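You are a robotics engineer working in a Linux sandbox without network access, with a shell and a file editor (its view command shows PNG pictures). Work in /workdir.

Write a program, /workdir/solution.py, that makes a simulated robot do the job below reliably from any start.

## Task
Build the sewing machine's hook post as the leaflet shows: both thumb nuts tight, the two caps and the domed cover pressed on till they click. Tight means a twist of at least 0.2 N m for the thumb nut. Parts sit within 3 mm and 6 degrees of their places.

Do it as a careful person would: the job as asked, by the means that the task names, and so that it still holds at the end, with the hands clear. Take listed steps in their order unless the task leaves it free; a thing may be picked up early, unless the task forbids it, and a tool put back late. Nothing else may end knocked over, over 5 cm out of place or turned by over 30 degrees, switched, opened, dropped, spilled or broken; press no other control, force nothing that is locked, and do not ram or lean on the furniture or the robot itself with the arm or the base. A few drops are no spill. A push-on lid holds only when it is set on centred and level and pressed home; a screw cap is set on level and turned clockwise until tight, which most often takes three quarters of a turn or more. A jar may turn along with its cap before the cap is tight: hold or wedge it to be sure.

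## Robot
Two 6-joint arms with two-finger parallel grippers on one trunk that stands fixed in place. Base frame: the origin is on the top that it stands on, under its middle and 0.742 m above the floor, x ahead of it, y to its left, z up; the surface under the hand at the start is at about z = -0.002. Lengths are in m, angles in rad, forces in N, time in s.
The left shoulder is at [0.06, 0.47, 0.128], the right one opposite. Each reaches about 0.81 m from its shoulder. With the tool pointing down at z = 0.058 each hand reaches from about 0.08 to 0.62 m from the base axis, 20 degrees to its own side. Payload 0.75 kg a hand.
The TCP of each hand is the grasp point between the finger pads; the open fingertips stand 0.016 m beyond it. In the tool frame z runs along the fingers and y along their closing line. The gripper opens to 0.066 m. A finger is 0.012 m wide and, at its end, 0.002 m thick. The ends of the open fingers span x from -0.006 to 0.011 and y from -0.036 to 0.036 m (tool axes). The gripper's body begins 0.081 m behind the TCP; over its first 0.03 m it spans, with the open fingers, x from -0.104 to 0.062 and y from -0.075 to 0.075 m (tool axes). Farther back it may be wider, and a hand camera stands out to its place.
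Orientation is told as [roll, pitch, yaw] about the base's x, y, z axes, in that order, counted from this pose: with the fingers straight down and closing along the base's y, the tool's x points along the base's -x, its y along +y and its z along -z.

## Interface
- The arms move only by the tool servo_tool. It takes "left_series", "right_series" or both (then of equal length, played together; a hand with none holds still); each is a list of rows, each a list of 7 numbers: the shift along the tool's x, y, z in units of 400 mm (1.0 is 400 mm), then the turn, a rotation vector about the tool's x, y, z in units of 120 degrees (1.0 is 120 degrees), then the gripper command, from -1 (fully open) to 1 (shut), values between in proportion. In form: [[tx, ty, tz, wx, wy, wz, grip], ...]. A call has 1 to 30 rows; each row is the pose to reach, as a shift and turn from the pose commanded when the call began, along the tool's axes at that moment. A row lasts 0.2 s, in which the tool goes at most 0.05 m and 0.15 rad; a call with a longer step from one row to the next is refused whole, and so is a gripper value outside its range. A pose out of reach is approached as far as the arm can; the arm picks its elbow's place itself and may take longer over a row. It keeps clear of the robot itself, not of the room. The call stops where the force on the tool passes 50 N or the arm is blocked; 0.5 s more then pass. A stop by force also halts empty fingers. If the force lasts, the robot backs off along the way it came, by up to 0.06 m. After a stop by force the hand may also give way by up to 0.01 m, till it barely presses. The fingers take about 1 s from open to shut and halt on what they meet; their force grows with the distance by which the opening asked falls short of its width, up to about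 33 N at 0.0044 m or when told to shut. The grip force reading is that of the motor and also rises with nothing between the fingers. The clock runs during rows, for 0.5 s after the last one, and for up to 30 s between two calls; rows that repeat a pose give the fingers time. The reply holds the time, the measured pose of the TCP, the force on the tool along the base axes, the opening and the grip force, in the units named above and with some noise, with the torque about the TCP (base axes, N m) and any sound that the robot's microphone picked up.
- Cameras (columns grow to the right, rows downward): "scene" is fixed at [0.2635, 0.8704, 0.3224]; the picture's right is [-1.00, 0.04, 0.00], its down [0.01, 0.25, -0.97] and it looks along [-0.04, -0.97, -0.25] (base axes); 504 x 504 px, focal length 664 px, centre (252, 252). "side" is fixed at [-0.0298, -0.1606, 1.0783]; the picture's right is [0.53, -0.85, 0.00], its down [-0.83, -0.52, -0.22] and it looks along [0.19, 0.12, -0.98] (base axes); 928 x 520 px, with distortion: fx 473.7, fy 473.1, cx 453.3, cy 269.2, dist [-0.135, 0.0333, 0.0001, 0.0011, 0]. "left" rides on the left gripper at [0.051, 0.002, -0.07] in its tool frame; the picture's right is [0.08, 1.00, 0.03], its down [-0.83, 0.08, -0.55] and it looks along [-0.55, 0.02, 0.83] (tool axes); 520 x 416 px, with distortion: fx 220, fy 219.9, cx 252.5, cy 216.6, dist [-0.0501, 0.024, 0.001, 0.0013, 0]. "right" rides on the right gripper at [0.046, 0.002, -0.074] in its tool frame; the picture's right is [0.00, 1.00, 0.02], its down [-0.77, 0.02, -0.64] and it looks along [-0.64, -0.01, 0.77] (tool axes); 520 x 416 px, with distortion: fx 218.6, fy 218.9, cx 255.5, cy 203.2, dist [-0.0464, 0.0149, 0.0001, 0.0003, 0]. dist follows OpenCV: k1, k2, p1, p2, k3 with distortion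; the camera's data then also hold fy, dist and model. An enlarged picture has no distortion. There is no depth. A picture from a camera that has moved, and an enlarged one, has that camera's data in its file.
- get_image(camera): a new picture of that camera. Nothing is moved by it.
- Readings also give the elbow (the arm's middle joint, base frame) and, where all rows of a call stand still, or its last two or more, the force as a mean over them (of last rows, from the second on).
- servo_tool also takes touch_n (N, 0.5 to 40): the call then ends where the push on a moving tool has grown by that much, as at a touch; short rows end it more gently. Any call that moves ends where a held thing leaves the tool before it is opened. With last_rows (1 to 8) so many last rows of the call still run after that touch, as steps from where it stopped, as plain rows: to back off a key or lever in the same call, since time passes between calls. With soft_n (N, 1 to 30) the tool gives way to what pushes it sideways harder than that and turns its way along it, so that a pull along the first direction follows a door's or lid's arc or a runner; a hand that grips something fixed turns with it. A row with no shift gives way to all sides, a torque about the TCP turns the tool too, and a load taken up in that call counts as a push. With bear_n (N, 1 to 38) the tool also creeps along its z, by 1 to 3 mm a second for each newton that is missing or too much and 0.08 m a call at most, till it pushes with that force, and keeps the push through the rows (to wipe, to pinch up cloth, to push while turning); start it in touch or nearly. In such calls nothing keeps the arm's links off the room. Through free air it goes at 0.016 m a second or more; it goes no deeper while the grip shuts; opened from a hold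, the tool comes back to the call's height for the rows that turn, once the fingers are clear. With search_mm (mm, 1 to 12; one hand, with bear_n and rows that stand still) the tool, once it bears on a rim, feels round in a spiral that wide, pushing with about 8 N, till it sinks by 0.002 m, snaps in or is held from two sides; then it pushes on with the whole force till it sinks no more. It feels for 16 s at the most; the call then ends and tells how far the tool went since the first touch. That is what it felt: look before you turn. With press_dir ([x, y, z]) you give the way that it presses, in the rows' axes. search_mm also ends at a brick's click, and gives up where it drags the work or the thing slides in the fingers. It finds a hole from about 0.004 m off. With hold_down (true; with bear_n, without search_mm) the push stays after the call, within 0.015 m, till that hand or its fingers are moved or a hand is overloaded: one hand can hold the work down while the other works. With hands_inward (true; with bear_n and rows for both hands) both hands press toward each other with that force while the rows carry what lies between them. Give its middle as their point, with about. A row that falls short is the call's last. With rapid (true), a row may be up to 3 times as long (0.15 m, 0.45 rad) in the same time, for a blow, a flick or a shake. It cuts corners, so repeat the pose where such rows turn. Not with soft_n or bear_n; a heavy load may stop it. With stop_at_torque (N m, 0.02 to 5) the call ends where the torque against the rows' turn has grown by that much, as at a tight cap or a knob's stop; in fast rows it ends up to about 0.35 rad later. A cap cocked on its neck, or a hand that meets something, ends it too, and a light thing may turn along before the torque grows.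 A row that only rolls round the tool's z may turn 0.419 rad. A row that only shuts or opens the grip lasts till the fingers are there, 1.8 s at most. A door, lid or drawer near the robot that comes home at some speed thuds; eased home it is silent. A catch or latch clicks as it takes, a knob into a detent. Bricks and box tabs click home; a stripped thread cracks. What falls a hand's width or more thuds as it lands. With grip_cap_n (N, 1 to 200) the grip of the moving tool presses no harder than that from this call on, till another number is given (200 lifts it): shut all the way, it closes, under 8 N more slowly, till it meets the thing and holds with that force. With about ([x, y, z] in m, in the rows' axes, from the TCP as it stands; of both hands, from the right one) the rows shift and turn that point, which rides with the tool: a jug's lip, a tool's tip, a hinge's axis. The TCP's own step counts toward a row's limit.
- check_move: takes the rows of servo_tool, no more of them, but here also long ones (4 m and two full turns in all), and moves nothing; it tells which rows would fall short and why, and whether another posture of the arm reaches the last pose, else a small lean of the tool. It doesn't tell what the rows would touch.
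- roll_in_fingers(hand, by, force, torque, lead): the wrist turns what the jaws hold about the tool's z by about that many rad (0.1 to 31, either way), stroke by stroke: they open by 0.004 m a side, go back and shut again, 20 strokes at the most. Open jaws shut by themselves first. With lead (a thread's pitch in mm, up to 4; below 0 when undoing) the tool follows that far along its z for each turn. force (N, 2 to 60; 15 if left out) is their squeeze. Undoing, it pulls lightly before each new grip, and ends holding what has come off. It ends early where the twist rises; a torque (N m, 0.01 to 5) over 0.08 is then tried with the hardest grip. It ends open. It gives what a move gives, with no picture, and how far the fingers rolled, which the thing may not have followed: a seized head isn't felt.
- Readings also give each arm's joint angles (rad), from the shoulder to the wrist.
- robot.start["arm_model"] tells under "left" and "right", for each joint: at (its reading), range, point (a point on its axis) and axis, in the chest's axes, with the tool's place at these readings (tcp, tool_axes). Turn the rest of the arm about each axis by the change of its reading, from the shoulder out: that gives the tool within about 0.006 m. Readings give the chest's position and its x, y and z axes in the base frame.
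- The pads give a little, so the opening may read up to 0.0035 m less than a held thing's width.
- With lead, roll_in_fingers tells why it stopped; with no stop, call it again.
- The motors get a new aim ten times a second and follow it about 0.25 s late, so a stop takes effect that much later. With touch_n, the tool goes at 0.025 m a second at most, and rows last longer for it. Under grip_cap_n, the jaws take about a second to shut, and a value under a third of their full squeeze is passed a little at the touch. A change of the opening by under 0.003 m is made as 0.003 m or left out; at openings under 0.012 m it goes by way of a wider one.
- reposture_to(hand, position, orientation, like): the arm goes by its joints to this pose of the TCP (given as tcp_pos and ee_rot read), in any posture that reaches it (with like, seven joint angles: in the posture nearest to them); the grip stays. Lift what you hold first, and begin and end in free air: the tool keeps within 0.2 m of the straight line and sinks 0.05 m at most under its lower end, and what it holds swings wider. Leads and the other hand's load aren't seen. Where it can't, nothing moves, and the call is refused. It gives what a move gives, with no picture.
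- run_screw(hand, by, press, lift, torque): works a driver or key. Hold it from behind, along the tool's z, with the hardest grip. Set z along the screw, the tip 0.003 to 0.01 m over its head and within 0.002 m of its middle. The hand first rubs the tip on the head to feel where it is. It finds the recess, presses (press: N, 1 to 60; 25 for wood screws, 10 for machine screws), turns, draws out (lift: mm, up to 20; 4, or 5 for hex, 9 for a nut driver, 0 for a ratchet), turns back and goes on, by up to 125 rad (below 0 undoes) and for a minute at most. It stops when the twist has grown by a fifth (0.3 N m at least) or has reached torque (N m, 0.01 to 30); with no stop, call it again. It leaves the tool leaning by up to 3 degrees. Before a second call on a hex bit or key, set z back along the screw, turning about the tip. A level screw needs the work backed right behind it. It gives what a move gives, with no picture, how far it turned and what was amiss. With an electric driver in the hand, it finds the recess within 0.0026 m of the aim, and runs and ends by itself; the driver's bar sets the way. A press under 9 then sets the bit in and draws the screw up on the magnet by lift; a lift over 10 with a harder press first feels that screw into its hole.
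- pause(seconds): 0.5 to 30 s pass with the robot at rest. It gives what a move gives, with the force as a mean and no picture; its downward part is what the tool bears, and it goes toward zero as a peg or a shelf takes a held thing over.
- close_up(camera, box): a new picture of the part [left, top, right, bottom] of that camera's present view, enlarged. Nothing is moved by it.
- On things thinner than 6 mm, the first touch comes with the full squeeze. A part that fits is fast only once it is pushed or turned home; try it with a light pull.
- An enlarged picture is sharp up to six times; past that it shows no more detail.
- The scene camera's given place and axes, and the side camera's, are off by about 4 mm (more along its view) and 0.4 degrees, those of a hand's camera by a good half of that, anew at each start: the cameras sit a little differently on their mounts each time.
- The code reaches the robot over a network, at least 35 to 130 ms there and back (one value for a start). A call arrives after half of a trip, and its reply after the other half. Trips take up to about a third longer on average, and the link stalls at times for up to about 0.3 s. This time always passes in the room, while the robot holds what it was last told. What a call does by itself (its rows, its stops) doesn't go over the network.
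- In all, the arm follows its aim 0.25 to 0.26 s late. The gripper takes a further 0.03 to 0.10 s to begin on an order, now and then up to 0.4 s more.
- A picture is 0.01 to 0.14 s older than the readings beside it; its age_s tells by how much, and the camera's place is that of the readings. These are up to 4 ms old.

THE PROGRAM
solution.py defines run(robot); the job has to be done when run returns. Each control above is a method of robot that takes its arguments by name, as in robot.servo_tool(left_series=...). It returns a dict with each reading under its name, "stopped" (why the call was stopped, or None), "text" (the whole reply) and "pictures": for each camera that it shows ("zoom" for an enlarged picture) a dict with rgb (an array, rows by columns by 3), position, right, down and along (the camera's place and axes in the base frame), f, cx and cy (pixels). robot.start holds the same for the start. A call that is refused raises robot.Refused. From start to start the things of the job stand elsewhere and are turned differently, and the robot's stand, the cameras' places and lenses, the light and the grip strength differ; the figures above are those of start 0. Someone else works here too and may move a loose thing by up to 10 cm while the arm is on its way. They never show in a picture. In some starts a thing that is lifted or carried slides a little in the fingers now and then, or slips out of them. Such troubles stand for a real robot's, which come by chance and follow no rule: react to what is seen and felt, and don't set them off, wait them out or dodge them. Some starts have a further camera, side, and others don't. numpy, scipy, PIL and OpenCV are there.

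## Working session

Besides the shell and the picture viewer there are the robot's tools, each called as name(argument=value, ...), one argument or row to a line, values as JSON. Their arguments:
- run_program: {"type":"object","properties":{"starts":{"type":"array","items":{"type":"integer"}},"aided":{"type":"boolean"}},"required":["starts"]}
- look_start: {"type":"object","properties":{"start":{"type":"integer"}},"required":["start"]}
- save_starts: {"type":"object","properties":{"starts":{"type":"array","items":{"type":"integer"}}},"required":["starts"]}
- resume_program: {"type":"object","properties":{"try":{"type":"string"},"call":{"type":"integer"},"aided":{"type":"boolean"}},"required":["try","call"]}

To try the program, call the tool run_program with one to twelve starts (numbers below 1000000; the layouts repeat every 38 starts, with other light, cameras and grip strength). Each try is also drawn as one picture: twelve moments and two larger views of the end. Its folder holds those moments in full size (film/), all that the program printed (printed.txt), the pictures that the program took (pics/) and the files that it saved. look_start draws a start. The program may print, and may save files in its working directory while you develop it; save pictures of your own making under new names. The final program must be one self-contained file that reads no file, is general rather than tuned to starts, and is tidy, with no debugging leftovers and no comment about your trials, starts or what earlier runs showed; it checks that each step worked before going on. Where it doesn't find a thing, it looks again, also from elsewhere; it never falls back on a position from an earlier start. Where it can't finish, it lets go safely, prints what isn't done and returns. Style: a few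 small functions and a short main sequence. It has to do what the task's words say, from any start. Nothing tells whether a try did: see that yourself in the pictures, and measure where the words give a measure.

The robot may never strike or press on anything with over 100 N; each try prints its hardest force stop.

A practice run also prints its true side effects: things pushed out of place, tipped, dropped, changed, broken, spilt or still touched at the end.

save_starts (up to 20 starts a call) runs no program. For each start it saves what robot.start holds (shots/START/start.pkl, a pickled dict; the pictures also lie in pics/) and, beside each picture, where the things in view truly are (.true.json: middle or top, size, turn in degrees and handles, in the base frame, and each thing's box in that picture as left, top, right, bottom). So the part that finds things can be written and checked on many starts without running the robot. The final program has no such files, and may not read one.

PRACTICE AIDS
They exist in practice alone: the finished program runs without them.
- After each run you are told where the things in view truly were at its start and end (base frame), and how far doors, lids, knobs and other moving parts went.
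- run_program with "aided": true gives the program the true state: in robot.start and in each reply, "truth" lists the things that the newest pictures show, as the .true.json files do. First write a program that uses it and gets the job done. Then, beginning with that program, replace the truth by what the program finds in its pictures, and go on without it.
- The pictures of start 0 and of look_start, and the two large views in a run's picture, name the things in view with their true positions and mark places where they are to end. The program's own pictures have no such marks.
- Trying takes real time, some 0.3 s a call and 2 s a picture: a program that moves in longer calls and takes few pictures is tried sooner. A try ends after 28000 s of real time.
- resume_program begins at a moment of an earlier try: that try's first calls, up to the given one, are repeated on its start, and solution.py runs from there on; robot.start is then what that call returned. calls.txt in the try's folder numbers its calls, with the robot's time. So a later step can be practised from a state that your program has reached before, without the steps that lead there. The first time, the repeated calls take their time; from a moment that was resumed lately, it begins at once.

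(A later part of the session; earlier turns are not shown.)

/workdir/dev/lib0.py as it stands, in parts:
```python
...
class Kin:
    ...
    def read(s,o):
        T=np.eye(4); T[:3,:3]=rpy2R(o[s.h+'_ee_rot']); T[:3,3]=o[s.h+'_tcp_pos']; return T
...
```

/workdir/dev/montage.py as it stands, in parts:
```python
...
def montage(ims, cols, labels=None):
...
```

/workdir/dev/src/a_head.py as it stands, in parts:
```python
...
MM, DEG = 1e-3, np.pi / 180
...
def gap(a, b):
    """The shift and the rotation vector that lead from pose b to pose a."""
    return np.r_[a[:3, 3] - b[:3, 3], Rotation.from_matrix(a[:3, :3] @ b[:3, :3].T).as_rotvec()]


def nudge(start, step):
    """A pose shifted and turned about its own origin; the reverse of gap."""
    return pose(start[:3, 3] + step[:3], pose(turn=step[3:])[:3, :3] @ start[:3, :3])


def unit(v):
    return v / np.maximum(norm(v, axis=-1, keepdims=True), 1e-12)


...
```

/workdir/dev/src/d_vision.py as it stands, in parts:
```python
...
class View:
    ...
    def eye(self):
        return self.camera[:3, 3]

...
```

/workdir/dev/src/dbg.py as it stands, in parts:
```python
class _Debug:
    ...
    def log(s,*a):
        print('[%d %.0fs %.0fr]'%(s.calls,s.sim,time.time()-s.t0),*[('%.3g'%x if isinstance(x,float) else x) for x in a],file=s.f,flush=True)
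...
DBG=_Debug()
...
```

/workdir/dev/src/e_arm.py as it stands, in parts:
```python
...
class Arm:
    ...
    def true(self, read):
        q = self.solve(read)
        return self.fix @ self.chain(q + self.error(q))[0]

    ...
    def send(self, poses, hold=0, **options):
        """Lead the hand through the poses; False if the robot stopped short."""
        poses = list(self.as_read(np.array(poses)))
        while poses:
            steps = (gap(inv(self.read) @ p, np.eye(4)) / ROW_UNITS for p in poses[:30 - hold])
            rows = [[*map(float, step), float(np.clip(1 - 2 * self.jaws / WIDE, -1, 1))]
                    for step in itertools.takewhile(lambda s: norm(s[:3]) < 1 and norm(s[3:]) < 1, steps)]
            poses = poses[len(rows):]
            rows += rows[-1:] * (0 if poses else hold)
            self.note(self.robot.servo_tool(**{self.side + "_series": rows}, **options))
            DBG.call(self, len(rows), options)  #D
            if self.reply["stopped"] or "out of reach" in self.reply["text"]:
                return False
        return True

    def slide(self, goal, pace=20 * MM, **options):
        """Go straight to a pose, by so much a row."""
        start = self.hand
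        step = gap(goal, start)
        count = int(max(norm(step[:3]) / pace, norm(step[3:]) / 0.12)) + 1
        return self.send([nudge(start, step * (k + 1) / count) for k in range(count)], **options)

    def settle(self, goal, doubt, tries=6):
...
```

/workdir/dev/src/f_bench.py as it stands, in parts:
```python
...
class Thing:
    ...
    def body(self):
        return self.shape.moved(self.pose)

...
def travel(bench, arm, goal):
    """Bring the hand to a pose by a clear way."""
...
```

```bash
cd /workdir; cat dev/src/f_bench.py dev/src/dbg.py dev/m_collect.py dev/build.py
```

```text
# ---------------------------------------------------------------- the bench

@dataclass(eq=False)
class Thing:
    name: str
    shape: Shape
    pose: np.ndarray

    @property
    def body(self):
        return self.shape.moved(self.pose)

    @property
    def middle(self):
        corners = self.shape.corners
        return carry(self.pose, (corners.min(0) + corners.max(0)) / 2)


class Bench:
    """What is known of the work: the plate, the parts on it, and the loose things around it."""

    def __init__(self, robot):
        self.arms = [Arm(robot, side) for side in ("left", "right")]
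        self.random = np.random.default_rng(0)
        self.scale, self.origin, self.leaflet = 1.0, None, None
        self.built, self.loose, self.sightings = [], [], []
        self.unseen = [block((900, 900, -10), (900, 900, 170))]

    @property
    def level(self):
        return self.origin[2, 3]

    def shape(self, name):
        return SHAPES[name].moved(scale=self.scale)

    def obstacles(self, arm, but=()):
        room = block((900, 700, -50), (900, 700, 0)) + block((900, 50, 0), (900, 50, 900)).at((0, 425, 0))
        leaflet = self.leaflet or LEAFLET.moved(self.origin @ pose(0.14 * Y), 1.25)
        things = [t.body for t in self.built + self.loose if t not in but]
        return [room.moved(self.origin), leaflet, TRUNK, *self.unseen, *things,
                *(other.bulk() for other in self.arms if other is not arm)]


def clearance(arm, joints, obstacles, opening=WIDE, load=None):
    """The room that the arm and its load have in each posture."""
    centres, radii = arm.balls(joints, opening, load)
    points = centres.reshape(-1, 3)
    distance = np.min([shape.distance(points, 0.08) for shape in obstacles], axis=0)
    return (distance.reshape(centres.shape[:-1]) - radii).min(-1)


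def route(bench, arm, goal):
    """A smooth way through joint space to a hand pose that keeps clear of everything."""
    ends = arm.solve(np.array([arm.hand, goal]))
    obstacles = bench.obstacles(arm, [arm.load])
    load = arm.load.shape.moved(arm.grasp) if arm.load else None
    t = np.linspace(0, 1, 41)[:, None]
    line, waves = ends[0] + t * (ends[1] - ends[0]), np.sin(np.pi * t * [1, 2, 3])
    at_ends, eased = clearance(arm, ends, obstacles, arm.opening, load), min(0, arm.ease(ends).min())

    def judge(bends):
        joints = line + waves @ bends
        hands = arm.chain(joints)[0][..., :3, 3]
        away = norm(hands[:, :, None] - hands[:, None, [0, -1]], axis=-1)
        wanted = np.minimum(30 * MM, (at_ends + 0.15 * away).min(-1))
        lack = np.maximum(wanted - clearance(arm, joints, obstacles, arm.opening, load), 0)
        lack += 0.2 * np.maximum(eased - arm.ease(joints), 0)
        length = (np.diff(joints, axis=1) ** 2 @ [3, 3, 2, 1, 1, 0.5]).sum(1)
        return lack.mean(1) + 0.2 * lack.max(1) + 0.002 * length, lack.max(1)

    bends = np.zeros((7, 3, 6))
    bends[:, :, 1] = -np.outer([0, 0.05, 0.1, 0.2, 0.3, 0.45, 0.6], [1, 0, 0.25])
    for attempt in range(40):
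        cost, lack = judge(bends)
        best, lack = bends[cost.argmin()], lack[cost.argmin()]
        if lack < (2 + 0.2 * attempt) * MM:
            t = np.linspace(0, 1, 400)[:, None]
            DBG.log('route', attempt, lack * 1e3) if attempt > 5 else 0  #D
            return ends[0] + t * (ends[1] - ends[0]) + np.sin(np.pi * t * [1, 2, 3]) @ best
        bends = best + bench.random.normal(size=(16, 3, 6)) * np.linspace(0, 0.25, 16)[:, None, None] / [[1], [2], [3]]
    raise Trouble("no clear way for the arm")


def travel(bench, arm, goal):
    """Bring the hand to a pose by a clear way."""
    arm.fix = np.eye(4)
    for _ in range(3):
        joints = route(bench, arm, goal)
        hands = arm.chain(joints)[0]
        shifts = norm(np.diff(hands[:, :3, 3], axis=0), axis=1)
        twists = norm(np.diff(hands[:, :3, :3], axis=0), axis=(1, 2)) / np.sqrt(2)
        effort = np.r_[0, np.max([shifts / 0.035, twists / 0.13, abs(np.diff(joints, axis=0)).max(1) / 0.16], 0).cumsum()]
        marks = np.linspace(0, effort[-1], int(effort[-1]) + 2)[1:]
        if arm.send(hands[np.searchsorted(effort, marks - 1e-9)], hold=2) or norm(gap(goal, arm.hand)) < 0.03:
            return
    raise Trouble("the arm was stopped on its way")


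def vantages(bench, arm, target, near, far, count=1500):
    """Reachable, clear hand poses from which the camera sees a point past the fingers."""
    lean = bench.random.normal(size=(count, 3)) * [0.45, 0.45, 0]
    hands = np.tile(np.eye(4), (count, 1, 1))
    hands[:, :3, :3] = (Rotation.from_rotvec(lean).as_matrix() @ turns(Z, bench.random.uniform(0, 7, count))
                        @ np.diag([-1, 1, -1]))
    sight = arm.mount[:3, 3] + bench.random.uniform(near, far, (count, 1)) * unit(Z - 0.12 * X)
    hands[:, :3, 3] = target - np.einsum("nij,nj->ni", hands[:, :3, :3], sight)
    hands = hands[arm.ease(arm.solve(hands)) > 0.1]
    return hands[clearance(arm, arm.solve(hands), bench.obstacles(arm)) > 25 * MM]


def park(bench, arm):
    """Fold the arm away in front of its own shoulder."""
    home = pose(arm.shoulder + [0.2, 0, 0.16], np.diag([-1, 1, -1]))
    if norm(gap(home, arm.hand)[:3]) > 0.04:
        travel(bench, arm, home)


def take_turn(bench, arm):
    """Clear the bench for one arm."""
    for other in bench.arms:
        if other is not arm:
            park(bench, other)


# ---------------------------------------------------------------- calibration

def find_fingers(arm):
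    """Correct the camera's place on the hand by where it sees the fingertips."""
    tips = both_fingers(FINGERTIP, arm.opening)
    view = arm.look(carry(arm.hand, tips.edges[tips.edges[:, 0, 2] > 0, 0]))
    match = max((fit([view], tips, arm.hand @ pose(Z * z * MM), spread(2.5, 0.15), blur=16) for z in (-3, 0, 3)),
                key=lambda m: m.quality)
    DBG.log('fingers', arm.side, match.quality, gap(inv(arm.hand) @ match.pose, np.eye(4)) * 1e3)  #D
    if match.quality > 0.55:
        arm.mount = inv(match.pose) @ view.camera
    arm.seen_mount = arm.mount


def find_plate(bench):
    """A first pose of the plate, from whichever hand sees it best."""
    for _ in range(4):
        matches = []
        for arm in bench.arms:
            view = arm.look()
            places = [view.hit(view.size * [u, 0.2], np.zeros(3)) for u in (0.25, 0.5, 0.75)]
            guesses = [pose(p, Z * a * DEG) for p in places for a in range(0, 360, 4)]
            for _, guess in sweep(view, PLATE, guesses, 90, 3, keep=6):
                matches += [fit([view], PLATE, guess @ pose(turn=Z * a), spread(20, 4), blur=8) for a in (0, np.pi)]
        best = max(matches, key=lambda m: m.quality * min(m.length / 600, 1))
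        DBG.log('plate', best.quality, best.length, gap(best.pose, np.eye(4)))  #D
        if best.quality > 0.65:
            bench.origin = pose(best.pose[:3, 3], Z * np.arctan2(best.pose[1, 0], best.pose[0, 0]))
            return
        for arm in bench.arms:
            arm.slide(pose(0.03 * X) @ arm.hand @ pose(turn=0.25 * Z))
    raise Trouble("the base plate is not to be seen")


def sight_plate(bench, arm):
    """Measure the plate from where the hand is, and renew the calibration."""
    plate, first = bench.shape("plate"), sum(s[0] is arm for s in bench.sightings) < 2
    view = arm.look(carry(bench.origin, plate.corners), 40 if first else 5)
    guesses = [bench.origin @ pose(turn=Z * a * DEG) for a in (range(-12, 13, 3) if first else [0])]
    match = max((fit([view], plate, guess, spread(15, 4 if first else 1.5), blur=8)
                 for _, guess in sweep(view, plate, guesses, 75, 3)), key=lambda m: m.quality)
    DBG.log('sight', arm.side, match.quality, gap(match.pose, bench.origin) * 1e3)  #D
    if match.quality > 0.65:
        weight = np.linalg.cholesky(inv(inv(match.information + np.eye(6)) + np.diag(spread(0.2, 0.05) ** 2))).T
        seen = inv(view.camera) @ match.pose
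        bench.sightings.append((arm, arm.read, pose(seen[:3, 3] / bench.scale, seen[:3, :3]), weight))
        adjust(bench)


def adjust(bench):
    """The joint errors, camera mounts, plate pose and size of the parts that best explain all sightings."""
    start, sizes = bench.origin, np.array([0.04, 0.004, 0.004, 0.003, 0.003])[:, None]

    def misfit(x):
        bench.origin, bench.scale = nudge(start, np.r_[x[:3], 0, 0, x[3]] * 0.01), 1 + 0.05 * x[4]
        misses = [x[4:], [(bench.level + 0.005) / 0.006]]
        for arm, own in zip(bench.arms, x[5:].reshape(2, 6, 6)):
            step = own[5] * spread(0.4, 0.25)
            arm.errors, arm.mount = own[:5] * sizes, pose(step[:3], step[3:]) @ arm.seen_mount
            sightings = [s[1:] for s in bench.sightings if s[0] is arm]
            if sightings:
                reads, seen, weights = map(np.array, zip(*sightings))
                off = inv(bench.origin) @ arm.true(reads) @ arm.mount @ seen
                off = np.einsum("nij,nj->ni", weights, np.c_[off[:, :3, 3], Rotation.from_matrix(off[:, :3, :3]).as_rotvec()])
                misses.append((off / (1 + (off / 4) ** 2) ** 0.25).ravel())
        return np.concatenate(misses)

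    misfit(least_squares(misfit, np.zeros(77), max_nfev=25).x)
    bench.built = [Thing("plate", bench.shape("plate"), bench.origin)]


def calibrate(bench):
    """Learn where each hand truly is by looking at the plate in many postures."""
    for arm in bench.arms:
        side = np.sign(arm.shoulder[1])
        arm.slide(pose([0.3, 0.14 * side, 0.27], turns(Z, -0.95 * side) @ turns(Y, -0.3) @ np.diag([-1, 1, -1])),
                  pace=30 * MM, hold=2)
        find_fingers(arm)
    find_plate(bench)
    for arm in bench.arms:
        sight_plate(bench, arm)
    for arm in bench.arms:
        take_turn(bench, arm)
        hands = vantages(bench, arm, bench.origin[:3, 3], 0.26, 0.36)
        joints, visited = arm.solve(hands) * [3, 2, 2, 1, 1, 0.4], [arm.solve(arm.hand) * [3, 2, 2, 1, 1, 0.4]]
        chosen = []
        for _ in range(7):
            chosen.append(norm(joints[:, None] - np.array(visited), axis=2).min(1).argmax())
            visited.append(joints[chosen[-1]])
        for k in sorted(chosen, key=lambda k: joints[k, 5]):
            travel(bench, arm, hands[k])
            sight_plate(bench, arm)
        if sum(s[0] is arm for s in bench.sightings) < 4:
            raise Trouble(f"the {arm.side} hand could not be calibrated")
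    DBG.log('calibrated', bench.scale, gap(bench.origin, np.eye(4)) * 1e3, [a.errors[0] * 1e3 for a in bench.arms])  #D


class _Debug:
    def __init__(s): s.t0=time.time(); s.n=0; s.calls=0; s.data=[]; s.truth=None; s.sim=0; s.verbose=False
    def wrap(s,robot):
        np.set_printoptions(precision=2,suppress=True,linewidth=200)
        class W:
            start=robot.start; Refused=robot.Refused
            def __getattr__(w,name):
                def f(**k):
                    s.calls+=1; o=getattr(robot,name)(**k)
                    s.truth=o.get('truth') or s.truth; s.sim=o.get('time_s',s.sim); return o
                return f
        s.truth=robot.start.get('truth'); s.robot=W(); s.f=open('log.txt','w'); return s.robot
    def log(s,*a):
        print('[%d %.0fs %.0fr]'%(s.calls,s.sim,time.time()-s.t0),*[('%.3g'%x if isinstance(x,float) else x) for x in a],file=s.f,flush=True)
    def call(s,arm,n,opt):
        o=arm.reply; extra=[l for l in o['text'].split('\n') if not l.startswith(('time_s','left_','right_','chest','left joints','right joints'))]
        if extra or s.verbose: s.log('   call',arm.side[0],n,opt or '',arm.hand[:3,3]*1e3,'F',o[arm.side+'_force'],'T',o[arm.side+'_ft_torque'],'w',arm.opening*1e3,o[arm.side+'_grip_force'],*extra)
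    def pic(s,tag,view,shapes=(),others=()):
        cv2.imwrite('v%04d_%s.jpg'%(s.calls,tag.replace(' ','_')),overlay(view,list(shapes),others),[1,90])
    def keep(s,tag,view,**k):
        s.data.append(dict(tag=tag,call=s.calls,f=view.f,cx=view.centre[0]+.5,cy=view.centre[1]+.5,camera=view.camera,screens=[x.moved(view.camera).solids for x in view.screens],**k))
    def dump(s): pickle.dump(s.data,open('data.pkl','wb'))
    def shot(s,tag,P,k=6,cams=('scene','side')):
        for cam in cams:
            p=s.robot.start['pictures'].get(cam)
            if p is None: continue
            d=np.array(P)-p['position']; x,y=d@p['right']/(d@p['along']),d@p['down']/(d@p['along']); r=x*x+y*y
            if 'dist' in p: m=1+p['dist'][0]*r+p['dist'][1]*r*r; x*=m; y*=m
            H,W=p['rgb'].shape[:2]; u=np.clip(x*p['f']+p['cx'],W/2/k,W-W/2/k); v=np.clip(y*p['f']+p['cy'],H/2/k,H-H/2/k)
            z=s.robot.close_up(camera=cam,box=[int(u-W/2/k),int(v-H/2/k),int(u+W/2/k),int(v+H/2/k)])['pictures']['zoom']
            im=z['rgb'][...,::-1]; c=max(0,(im.shape[1]-520)//2)
            cv2.imwrite('v%04d_%s_%s.jpg'%(s.calls,tag.replace(' ','_'),cam),(255*(im[:,c:c+520]/255.)**.7).astype(np.uint8),[1,90])
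DBG=_Debug()
TRUE_NAMES={'flanged bush':'bush','short feed shaft':'short shaft','long hook shaft':'long shaft','post column':'column','head plate':'head plate','ball bearing':'bearing','rotary hook':'hook','green bobbin':'bobbin','feed wheel':'wheel','thumb nut':'nut','bobbin cap':'bobbin cap','needle plate cap':'needle cap','domed cover':'dome','shaft block':'shaft block','slotted block':'wheel block'}
def from_truth(bench,truth):
    T={}
    for t in truth:
        n=TRUE_NAMES.get(t['name'])
        if n and 'block' not in n:
            sh=bench.shape(n); c=sh.corners; R=turns(Z,t['yaw']*DEG)@(turns(Y,np.pi/2) if n=='dome' else np.eye(3))
            bench.loose.append(Thing(n,sh,pose(t['centre']-R@(c.min(0)+c.max(0))/2,R))); T[n]=bench.loose[-1].pose
    a,b=T['long shaft'][:3,3],T['short shaft'][:3,3]
    bench.loose.append(Thing('shaft block',bench.shape('shaft block'),pose([*((a+b)/2)[:2],bench.level],Z*np.arctan2(*(a-b)[1::-1]))))
    bench.loose.append(Thing('wheel block',bench.shape('wheel block'),pose([*T['wheel'][:2,3],bench.level],T['wheel'][:3,:3])))
    bench.unseen=[]
def run(robot):
    robot=DBG.wrap(robot); bench=Bench(robot)
    try:
        calibrate(bench); from_truth(bench,robot.start['truth']); done=set()
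        for t in sorted(bench.loose,key=lambda t:t.middle[1]):
            if t.name in done: continue
            done.add(t.name); arm=bench.arms[int(t.middle[1]<0)]; take_turn(bench,arm); r=np.ptp(t.shape.corners,axis=0).max()
            H=vantages(bench,arm,t.middle,0.11+r*.6,0.16+r,4000); eyes=(H@arm.mount)[:,:3,3]; obs=bench.obstacles(arm,[t]+[u for u in bench.loose if norm(u.middle-t.middle)<.02])
            ok=[all(o.thickness(t.middle[None]+[0,0,.003],e)[0]<MM for o in obs) for e in eyes[:300]]; H=H[:300][ok]; d=unit(eyes[:300][ok]-t.middle)
            if not len(H): DBG.log('none',t.name); continue
            ch=[d[:,2].argmax()]
            for _ in range(3): ch.append(norm(d[:,None]-d[ch],axis=2).min(1).argmax())
            for k in ch:
                travel(bench,arm,H[k]); v=arm.look(t.body.corners,10); DBG.keep(t.name,v,pose=t.pose,scale=bench.scale); DBG.pic(t.name,v,[t.body])
            DBG.log('did',t.name)
    except Exception: DBG.log(traceback.format_exc())
    DBG.dump()
import sys,glob,re
# usage: build.py main.py [final]
fs=sorted(f for f in glob.glob('/workdir/dev/src/[a-y]_*.py'))
final=len(sys.argv)>2
src=''.join(open(f).read() for f in fs[:1]+([] if final else ['/workdir/dev/src/dbg.py'])+fs[1:]+[sys.argv[1]])
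if final: src=re.sub(r'\n{4,}','\n\n\n',''.join(l for l in src.splitlines(True) if not l.rstrip().endswith('#D')))
compile(src,'solution.py','exec'); open('/workdir/solution.py','w').write(src); print(len(src.splitlines()),'lines')
```

```bash
cd /workdir; cat dev/dims.py dev/montage.py; ls runs/008_start6 runs/008_start4; cat runs/008_start6/log.txt | cut -c1-250 | head -70
```

```text
"""dev: fit numbers in a shape expression. numbers written as [12.5] are free; [a=12.5] named, reuse with [a]"""
import re,sys,glob
sys.path.insert(0,'/workdir/dev')
for f in ['a_head','b_shape','d_vision']: exec(open(f'/workdir/dev/src/{f}.py').read())
from montage import montage
np.set_printoptions(precision=2,suppress=True,linewidth=200)
class Param:
    def __init__(s,expr):
        s.v=[]; names={}
        def rep(m):
            t=m.group(1)
            if t in names: return '{%d}'%names[t]
            if '=' in t: n,t=t.split('='); names[n]=len(s.v)
            s.v.append(float(t)); return '{%d}'%(len(s.v)-1)
        s.t=re.sub(r'<([-\w.=]+)>',rep,expr); s.v=np.array(s.v); s.v0=s.v.copy(); s.counts=None
    def shape(s,v=None):
        global COUNTS
        v=s.v if v is None else v
        if s.counts is None:
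            s.counts=[]; COUNTS=lambda c:(s.counts.append(c),c)[1]
        else:
            it=iter(s.counts); COUNTS=lambda c:next(it)
        r=eval(s.t.format(*['(%r)'%float(x) for x in v])); COUNTS=lambda c:c
        return r
    def __str__(s): return s.t.format(*['%g'%round(x,2) for x in s.v])
def fit_dims(P,items,widths=(4,3,2,1.5,1,.8,.8),prior=1.0):
    """items: [view,pose,doubt,others]"""
    starts=[it[1].copy() for it in items]
    for w in widths:
        sh=P.shape(); n=len(P.v)
        dP=np.stack([(P.shape(P.v+0.01*e).edges[:,0]-sh.edges[:,0])/0.01 for e in np.eye(n)],-1)
        pr=[]
        for it in items:
            m=it[0].visible(sh.moved(it[1]),it[3]); pr.append((m,Probe(it[0],sh.edges[m],it[1],int(3*w)+2) if m.sum()>5 else None))
        for _ in range(4):
            H=np.eye(n)/prior**2; g=(P.v0-P.v)/prior**2; back=[]; Q=[]
            for it,(m,p),st in zip(items,pr,starts):
                if p is None: Q.append(0); continue
                J,r,wt,L=p.pull(it[1],w); Q.append(wt@L/L.sum()); wt=wt*np.minimum(L,12)/12/w**2
                Jp=np.einsum('ij,ijk->ik',J[:,:3],dP[m]); Pi=np.diag(it[2]**-2.)
                A=inv((J.T*wt)@J+Pi); B=(J.T*wt)@Jp; a=(J.T*wt)@r+Pi@gap(inv(it[1])@st,np.eye(4))
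                H+=(Jp.T*wt)@Jp-B.T@A@B; g+=(Jp.T*wt)@r-B.T@A@a; back.append((it,m,p,A,B,a))
            d=np.linalg.solve(H,g); P.v=P.v+d
            for it,m,p,A,B,a in back:
                s=A@(a-B@d); it[1]=it[1]@pose(s[:3],s[3:]); p.points=p.points+dP[m]@d
    print('quality',np.percentile(Q,[0,25,50,100]),len(Q)); print(P)
    return np.array(Q)
def multi(view,sh,T,doubt,n=12,jit=None,others=(),blur=12,seed=0):
    rng=np.random.default_rng(seed); best=None; jit=doubt if jit is None else jit
    for k in range(n):
        s=rng.normal(0,1,6)*jit*(k>0); m=fit([view],sh,T@pose(s[:3],s[3:]),doubt,others,blur)
        if best is None or m.quality>best.quality: best=m
    return best
FINGER=loft([[(6,0,16),(-6,0,16),(-6,2.5,16),(6,2.5,16)][::-1],[(30,0,-50),(-26,0,-50),(-26,28,-50),(30,28,-50)][::-1]][::-1])
def fingers(T,w):
    f=FINGER.moved(pose([0,w/2,0])); return [f.moved(T),f.moved(T@np.diag([1.,-1,1,1]))]
import sys, cv2, numpy as np
def montage(ims, cols, labels=None):
    h=max(i.shape[0] for i in ims); w=max(i.shape[1] for i in ims)
    rows=(len(ims)+cols-1)//cols
    out=np.zeros((rows*h,cols*w,3),np.uint8)
    for k,i in enumerate(ims):
        if i.ndim==2: i=cv2.cvtColor(i,cv2.COLOR_GRAY2BGR)
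        r,c=divmod(k,cols); out[r*h:r*h+i.shape[0],c*w:c*w+i.shape[1]]=i
        if labels: cv2.putText(out,str(labels[k]),(c*w+4,r*h+16),0,0.5,(0,255,255),1)
    return out
if __name__=='__main__':
    out,cols,sc=sys.argv[1],int(sys.argv[2]),float(sys.argv[3])
    fs=sys.argv[4:]
    ims=[cv2.resize(cv2.imread(f),None,fx=sc,fy=sc,interpolation=cv2.INTER_AREA if sc<1 else cv2.INTER_CUBIC) for f in fs]
    cv2.imwrite(out,montage(ims,cols,['/'.join(f.split('/')[-3:]).replace('/pics','')[:-4] for f in fs]))
runs/008_start4:
calls.txt
data.pkl
film
film.png
log.txt
pics
printed.txt
solution.py
v0046_column.jpg
v0048_column.jpg
v0051_column.jpg
v0054_column.jpg
v0056_bush.jpg
v0059_bush.jpg
v0061_bush.jpg
v0063_bush.jpg
v0066_dome.jpg
v0069_dome.jpg
v0072_dome.jpg
v0074_dome.jpg
v0076_head_plate.jpg
v0079_head_plate.jpg
v0081_head_plate.jpg
v0084_head_plate.jpg
v0086_needle_cap.jpg
v0089_needle_cap.jpg
v0091_needle_cap.jpg
v0095_needle_cap.jpg
v0097_hook.jpg
v0099_hook.jpg
v0101_hook.jpg
v0104_hook.jpg
v0109_wheel.jpg
v0112_wheel.jpg
v0114_wheel.jpg
v0117_wheel.jpg
v0119_wheel_block.jpg
v0123_wheel_block.jpg

runs/008_start6:
calls.txt
data.pkl
film
film.png
log.txt
pics
printed.txt
solution.py
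v0048_hook.jpg
v0050_hook.jpg
v0054_hook.jpg
v0056_hook.jpg
v0059_head_plate.jpg
v0061_head_plate.jpg
v0063_head_plate.jpg
v0067_head_plate.jpg
v0071_short_shaft.jpg
v0075_short_shaft.jpg
[2 3s 2r] fingers left 0.944 [-2.1  -0.22  1.75  1.2  -0.97 -0.34]
[4 6s 4r] fingers right 0.904 [ 3.03  0.68 -0.62 -0.98  0.09  1.97]
[6 6s 5r] plate 0.52 736 [ 0.46  0.   -0.03  0.13  0.08  1.61]
[10 9s 9r] plate 0.745 796 [ 0.24  0.11 -0.01  0.03  0.   -1.54]
[11 9s 9r] sight left 0.904 [ 11.99   3.92  -5.43  30.61  25.21 -69.78]
[12 9s 10r] sight right 0.861 [-21.08   8.44  -3.99  21.3  -21.33  69.84]
[16 20s 16r] sight left 0.861 [ 3.47  2.03  0.41 -3.2  -4.87 -5.23]
[18 24s 18r] sight left 0.859 [ 1.43 -1.25  1.96 -1.91 -4.4   7.57]
[20 27s 20r] sight left 0.846 [-0.07  1.07 -0.53  1.01  3.32  1.7 ]
[23 34s 24r] sight left 0.868 [ 0.05 -0.96  0.36 -6.17 -3.97  2.06]
[25 37s 27r] sight left 0.873 [ -1.24  -1.54  -0.17 -10.52   8.2   -1.84]
[27 40s 29r] sight left 0.877 [-0.67  0.24 -0.1  -6.39 -3.24  0.55]
[29 44s 32r] sight left 0.875 [-0.39 -0.75  0.52 -2.29  5.54 -2.06]
[34 61s 40r] sight right 0.867 [ 6.37 -1.53 -1.28 -9.46 -1.94 -1.55]
[36 64s 45r] sight right 0.886 [  3.04   2.33   2.14   3.59 -11.82  -8.3 ]
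[38 67s 47r] sight right 0.89 [  1.55   1.97   2.33  11.5  -11.87   0.86]
[40 70s 49r] sight right 0.912 [ 0.37 -0.01  0.21 -3.73  0.38  4.44]
[42 74s 52r] sight right 0.862 [ 1.34 -1.    0.53 -3.88 -2.66  9.56]
[44 79s 54r] sight right 0.914 [  0.34  -0.43   0.24  -1.16   4.86 -11.49]
[46 81s 56r] sight right 0.881 [ 0.19  0.44  0.49  1.23 -9.16 -2.65]
[46 81s 57r] calibrated 1 [  253.5     97.25   -12.15    -0.      -0.   -1623.47] [array([ -4.06,  -5.97,   5.75, -11.92, -32.97,  13.62]), array([-15.72,  -1.67,  -6.27, -10.81,  35.27,  74.79])]
[56 102s 69r] did hook
[67 130s 86r] did head plate
[77 157s 101r] Traceback (most recent call last):
  File "solution.py", line 831, in run
    travel(bench,arm,H[k]); v=arm.look(t.body.corners,10); DBG.keep(t.name,v,pose=t.pose,scale=bench.scale); DBG.pic(t.name,v,[t.body])
    ~~~~~~^^^^^^^^^^^^^^^^
  File "solution.py", line 679, in travel
    if arm.send(hands[np.searchsorted(effort, marks - 1e-9)], hold=2) or norm(gap(goal, arm.hand)) < 0.03:
       ~~~~~~~~^^^^^^^^^^^^^^^^^^^^^^^^^^^^^^^^^^^^^^^^^^^^^^^^^^^^^^
  File "solution.py", line 542, in send
    self.note(self.robot.servo_tool(**{self.side + "_series": rows}, **options))
              ~~~~~~~~~~~~~~~~~~~~~^^^^^^^^^^^^^^^^^^^^^^^^^^^^^^^^^^^^^^^^^^^^
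  File "solution.py", line 71, in f
    s.calls+=1; o=getattr(robot,name)(**k)
                  ~~~~~~~~~~~~~~~~~~~^^^^^
           ~~~~~~~~~~~~^^
Refused: row 1 steps farther than a row can; nothing moved
```

View /workdir/start0/pics/000_side.png

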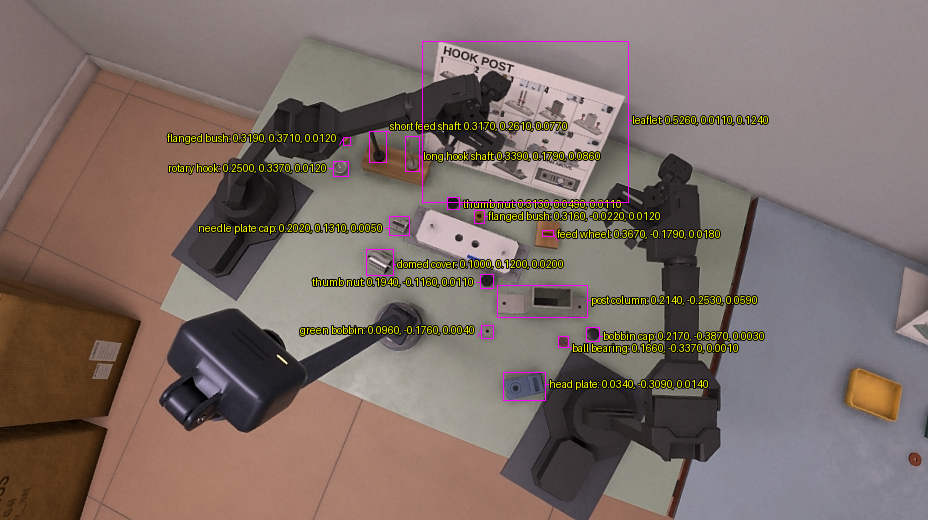

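```bash
cd /workdir; ls runs/008_start4/pics | head -80 | tr '\n' ' '; python3 - <<'E'
import sys,glob,cv2,numpy as np
sys.path.insert(0,'dev')
from montage import montage
import pickle
D=pickle.load(open('runs/008_start4/data.pkl','rb'))
fs=sorted(glob.glob('runs/008_start4/pics/*zoom.png'))[-len(D):]
ims=[(255*(cv2.imread(f)/255.)**.7).astype(np.uint8) for f in fs]
cv2.imwrite('/tmp/a.jpg',cv2.resize(montage(ims[:16],4,[d['tag'] for d in D[:16]]),None,fx=.9,fy=.9,interpolation=cv2.INTER_AREA))
cv2.imwrite('/tmp/b.jpg',cv2.resize(montage(ims[16:],4,[d['tag'] for d in D[16:]]),None,fx=.9,fy=.9,interpolation=cv2.INTER_AREA))
E
```

```text
000_left.json 000_left.png 000_right.json 000_right.png 000_scene.json 000_scene.png 000_side.json 000_side.png 002_zoom.json 002_zoom.png 005_zoom.json 005_zoom.png 006_zoom.json 006_zoom.png 007_zoom.json 007_zoom.png 008_zoom.json 008_zoom.png 009_zoom.json 009_zoom.png 015_zoom.json 015_zoom.png 017_zoom.json 017_zoom.png 020_zoom.json 020_zoom.png 022_zoom.json 022_zoom.png 026_zoom.json 026_zoom.png 029_zoom.json 029_zoom.png 031_zoom.json 031_zoom.png 040_zoom.json 040_zoom.png 042_zoom.json 042_zoom.png 045_zoom.json 045_zoom.png 047_zoom.json 047_zoom.png 051_zoom.json 051_zoom.png 053_zoom.json 053_zoom.png 056_zoom.json 056_zoom.png 059_zoom.json 059_zoom.png 061_zoom.json 061_zoom.png 065_zoom.json 065_zoom.png 069_zoom.json 069_zoom.png 072_zoom.json 072_zoom.png 076_zoom.json 076_zoom.png 078_zoom.json 078_zoom.png 081_zoom.json 081_zoom.png 084_zoom.json 084_zoom.png 088_zoom.json 088_zoom.png 092_zoom.json 092_zoom.png 094_zoom.json 094_zoom.png 097_zoom.json 097_zoom.png 100_zoom.json 100_zoom.png 103_zoom.json 103_zoom.png 106_zoom.json 106_zoom.png 
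```

View /tmp/a.jpg

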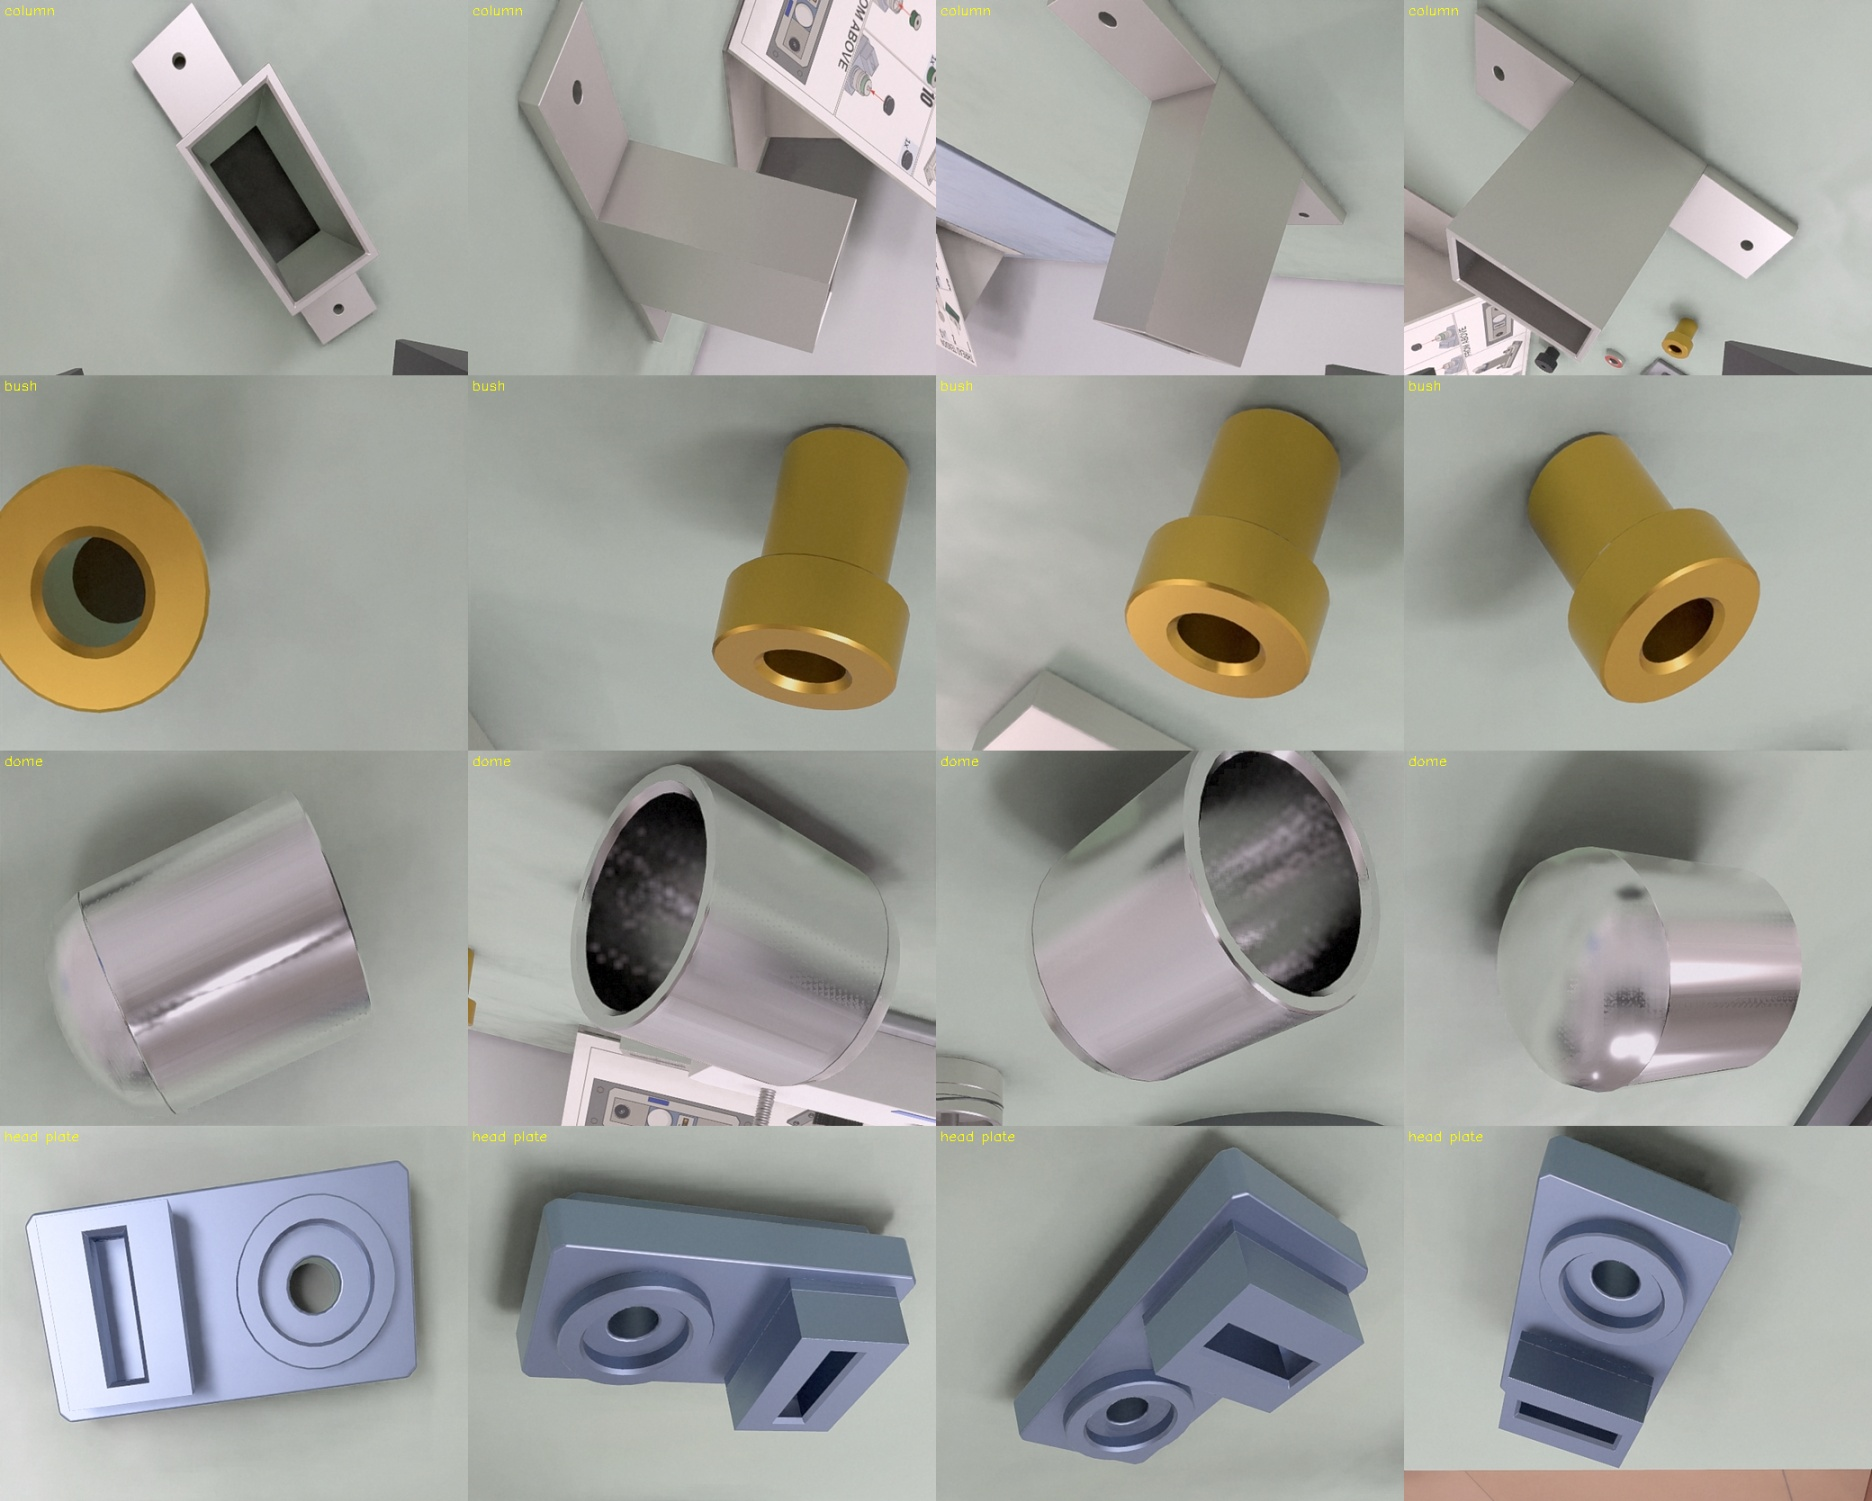

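View /tmp/b.jpg

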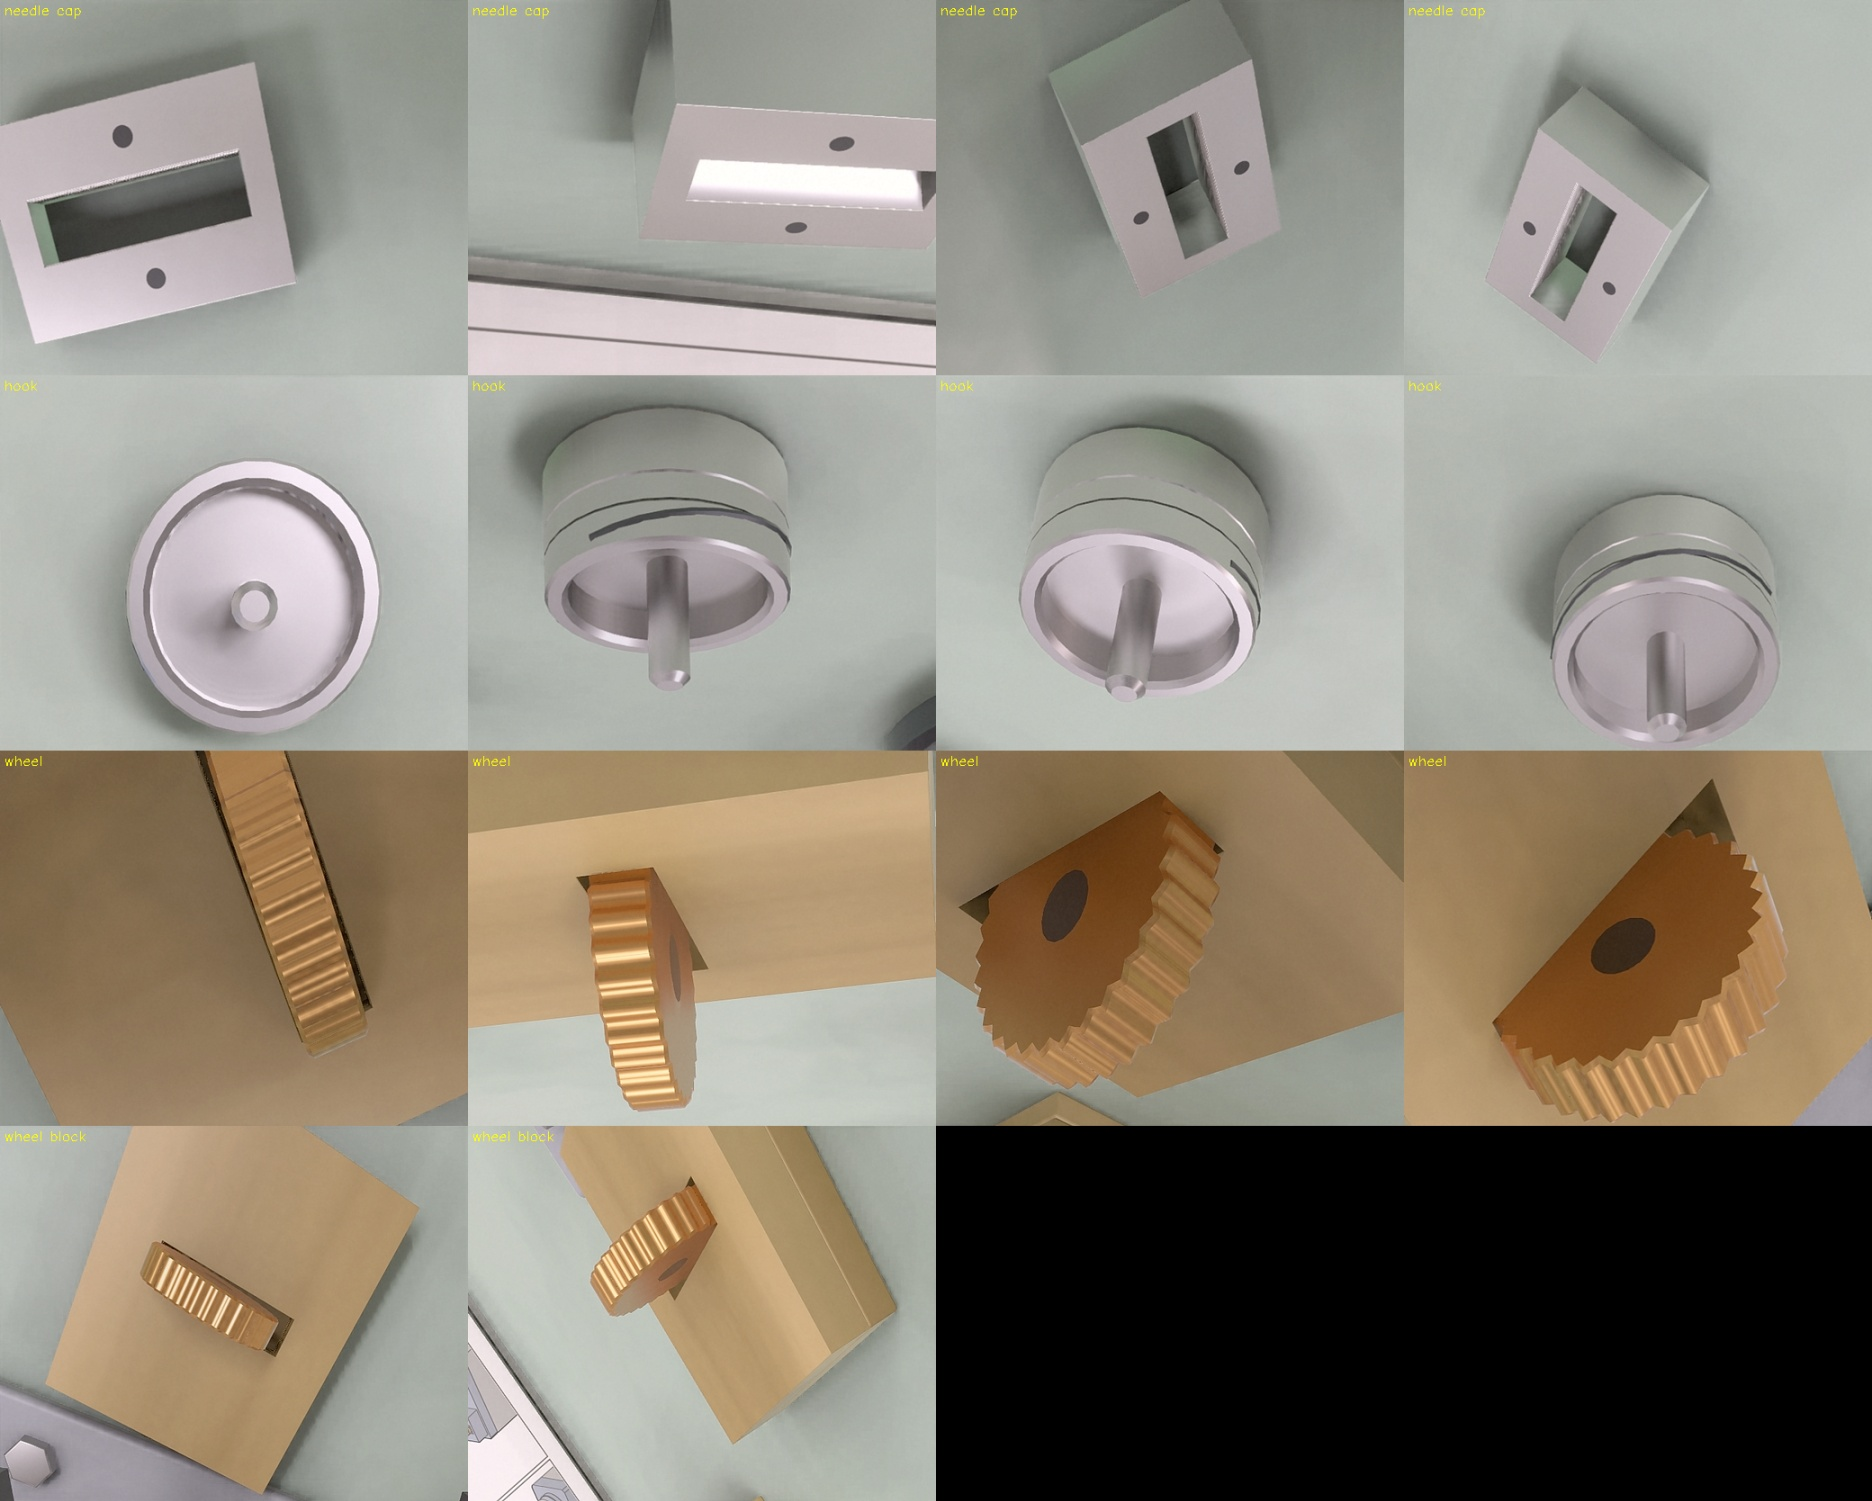

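```bash
cd /workdir; python3 - <<'E'
import re
def sub(f,a,b):
    s=open(f).read(); assert s.count(a)==1,(f,a,s.count(a)); open(f,'w').write(s.replace(a,b))
sub('dev/src/a_head.py','def unit(v):','''def between(a, b, pace):
    """Poses that lead straight from a to b, a row apart."""
    step = gap(b, a)
    count = int(max(norm(step[:3]) / pace, norm(step[3:]) / 0.14)) + 1
    return [nudge(a, step * (k + 1) / count) for k in range(count)]


def unit(v):''')
sub('dev/src/e_arm.py','''        while poses:
''','''        while poses:
            poses[:1] = between(self.read, poses[0], 45 * MM)
''')
sub('dev/src/e_arm.py','''        start = self.hand
        step = gap(goal, start)
        count = int(max(norm(step[:3]) / pace, norm(step[3:]) / 0.12)) + 1
        return self.send([nudge(start, step * (k + 1) / count) for k in range(count)], **options)
''','''        return self.send(between(self.hand, goal, pace), **options)
''')
sub('dev/src/f_bench.py','0.26, 0.36)','0.22, 0.46)')
sub('dev/src/f_bench.py',"    bench.built = [Thing(\"plate\"","    DBG.log('  adj', bench.scale * 1e3, gap(bench.origin, np.eye(4)) * 1e3)  #D\n    bench.built = [Thing(\"plate\"")
sub('dev/m_collect.py',"t.body.corners,10)","t.body.corners,22)")
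sub('dev/m_collect.py',"done=set()","done={'dome','wheel','hook','head plate','needle cap','bush'} if robot.start['left_tcp_pos'][0]<0 else set()")
sub('dev/m_collect.py',"            for k in ch:\n                travel(bench,arm,H[k]);","            for k in ch:\n                try: travel(bench,arm,H[k])\n                except Trouble as e: DBG.log(e); continue\n               ")
sub('dev/src/dbg.py',"'%.3g'%x","'%.4g'%x")
sub('dev/src/dbg.py',"    bench.unseen=[]","    bench.unseen=[]\n    c=[t for t in truth if t['name']=='post column'][0]; DBG.log('true scale',c['size'][0]/.194,'level',c['foot_top_z'][0])")
E
cat > dev/ed.py <<'E'
def sub(f,a,b,n=1):
    f=f if '/' in f else '/workdir/dev/src/'+f+'.py'
    s=open(f).read(); assert s.count(a)==n,(f,a,s.count(a)); open(f,'w').write(s.replace(a,b))
def fun(f,name,new):
    """replace a top-level def/class (or an indented def when name starts with spaces) by new text"""
    import re
    f=f if '/' in f else '/workdir/dev/src/'+f+'.py'
    s=open(f).read(); ind=name[:len(name)-len(name.lstrip())]
    m=re.search(r'^%s(def|class) %s\b.*?\n(?=\n+%s\S|\n*\Z)'%(ind,name.strip(),' {0,%d}'%len(ind)),s,re.S|re.M); assert m,name
    open(f,'w').write(s[:m.start()]+new.strip('\n')+'\n'+s[m.end():])
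E
python3 dev/build.py dev/m_collect.py; python3 - <<'E'
import json,glob
for s in range(38):
    T={}
    for f in glob.glob(f'/workdir/shots/{s}/pics/*.true.json'):
        d=json.load(open(f))
        for t in (d if isinstance(d,list) else d['things']): T[t['name'],tuple(t['centre'])]=t
    c=[t for t in T.values() if t['name']=='post column']
    print(s,len(T),round(c[0]['size'][0]/.194,3) if c else None,end=' | ')
E
```

```text
842 lines
0 16 1.067 | 1 16 1.041 | 2 16 0.974 | 3 16 0.938 | 4 16 1.072 | 5 16 1.052 | 6 16 0.985 | 7 16 1.046 | 8 16 1.067 | 9 16 0.985 | 10 16 1.005 | 11 16 0.99 | 12 16 1.067 | 13 16 1.031 | 14 16 0.979 | 15 16 1.062 | 16 16 1.005 | 17 16 0.959 | 18 16 1.0 | 19 16 1.046 | 20 16 0.943 | 21 16 1.021 | 22 16 1.062 | 23 16 0.959 | 24 16 0.943 | 25 16 0.99 | 26 16 0.979 | 27 16 1.026 | 28 16 0.943 | 29 16 0.969 | 30 16 1.067 | 31 16 1.072 | 32 16 0.974 | 33 16 0.985 | 34 16 0.954 | 35 16 0.995 | 36 16 0.933 | 37 16 1.026 | Traceback (most recent call last):
  File "<stdin>", line 28, in <module>
  File "<stdin>", line 3, in sub
AssertionError: ('dev/src/dbg.py', '    bench.unseen=[]', 0)
```

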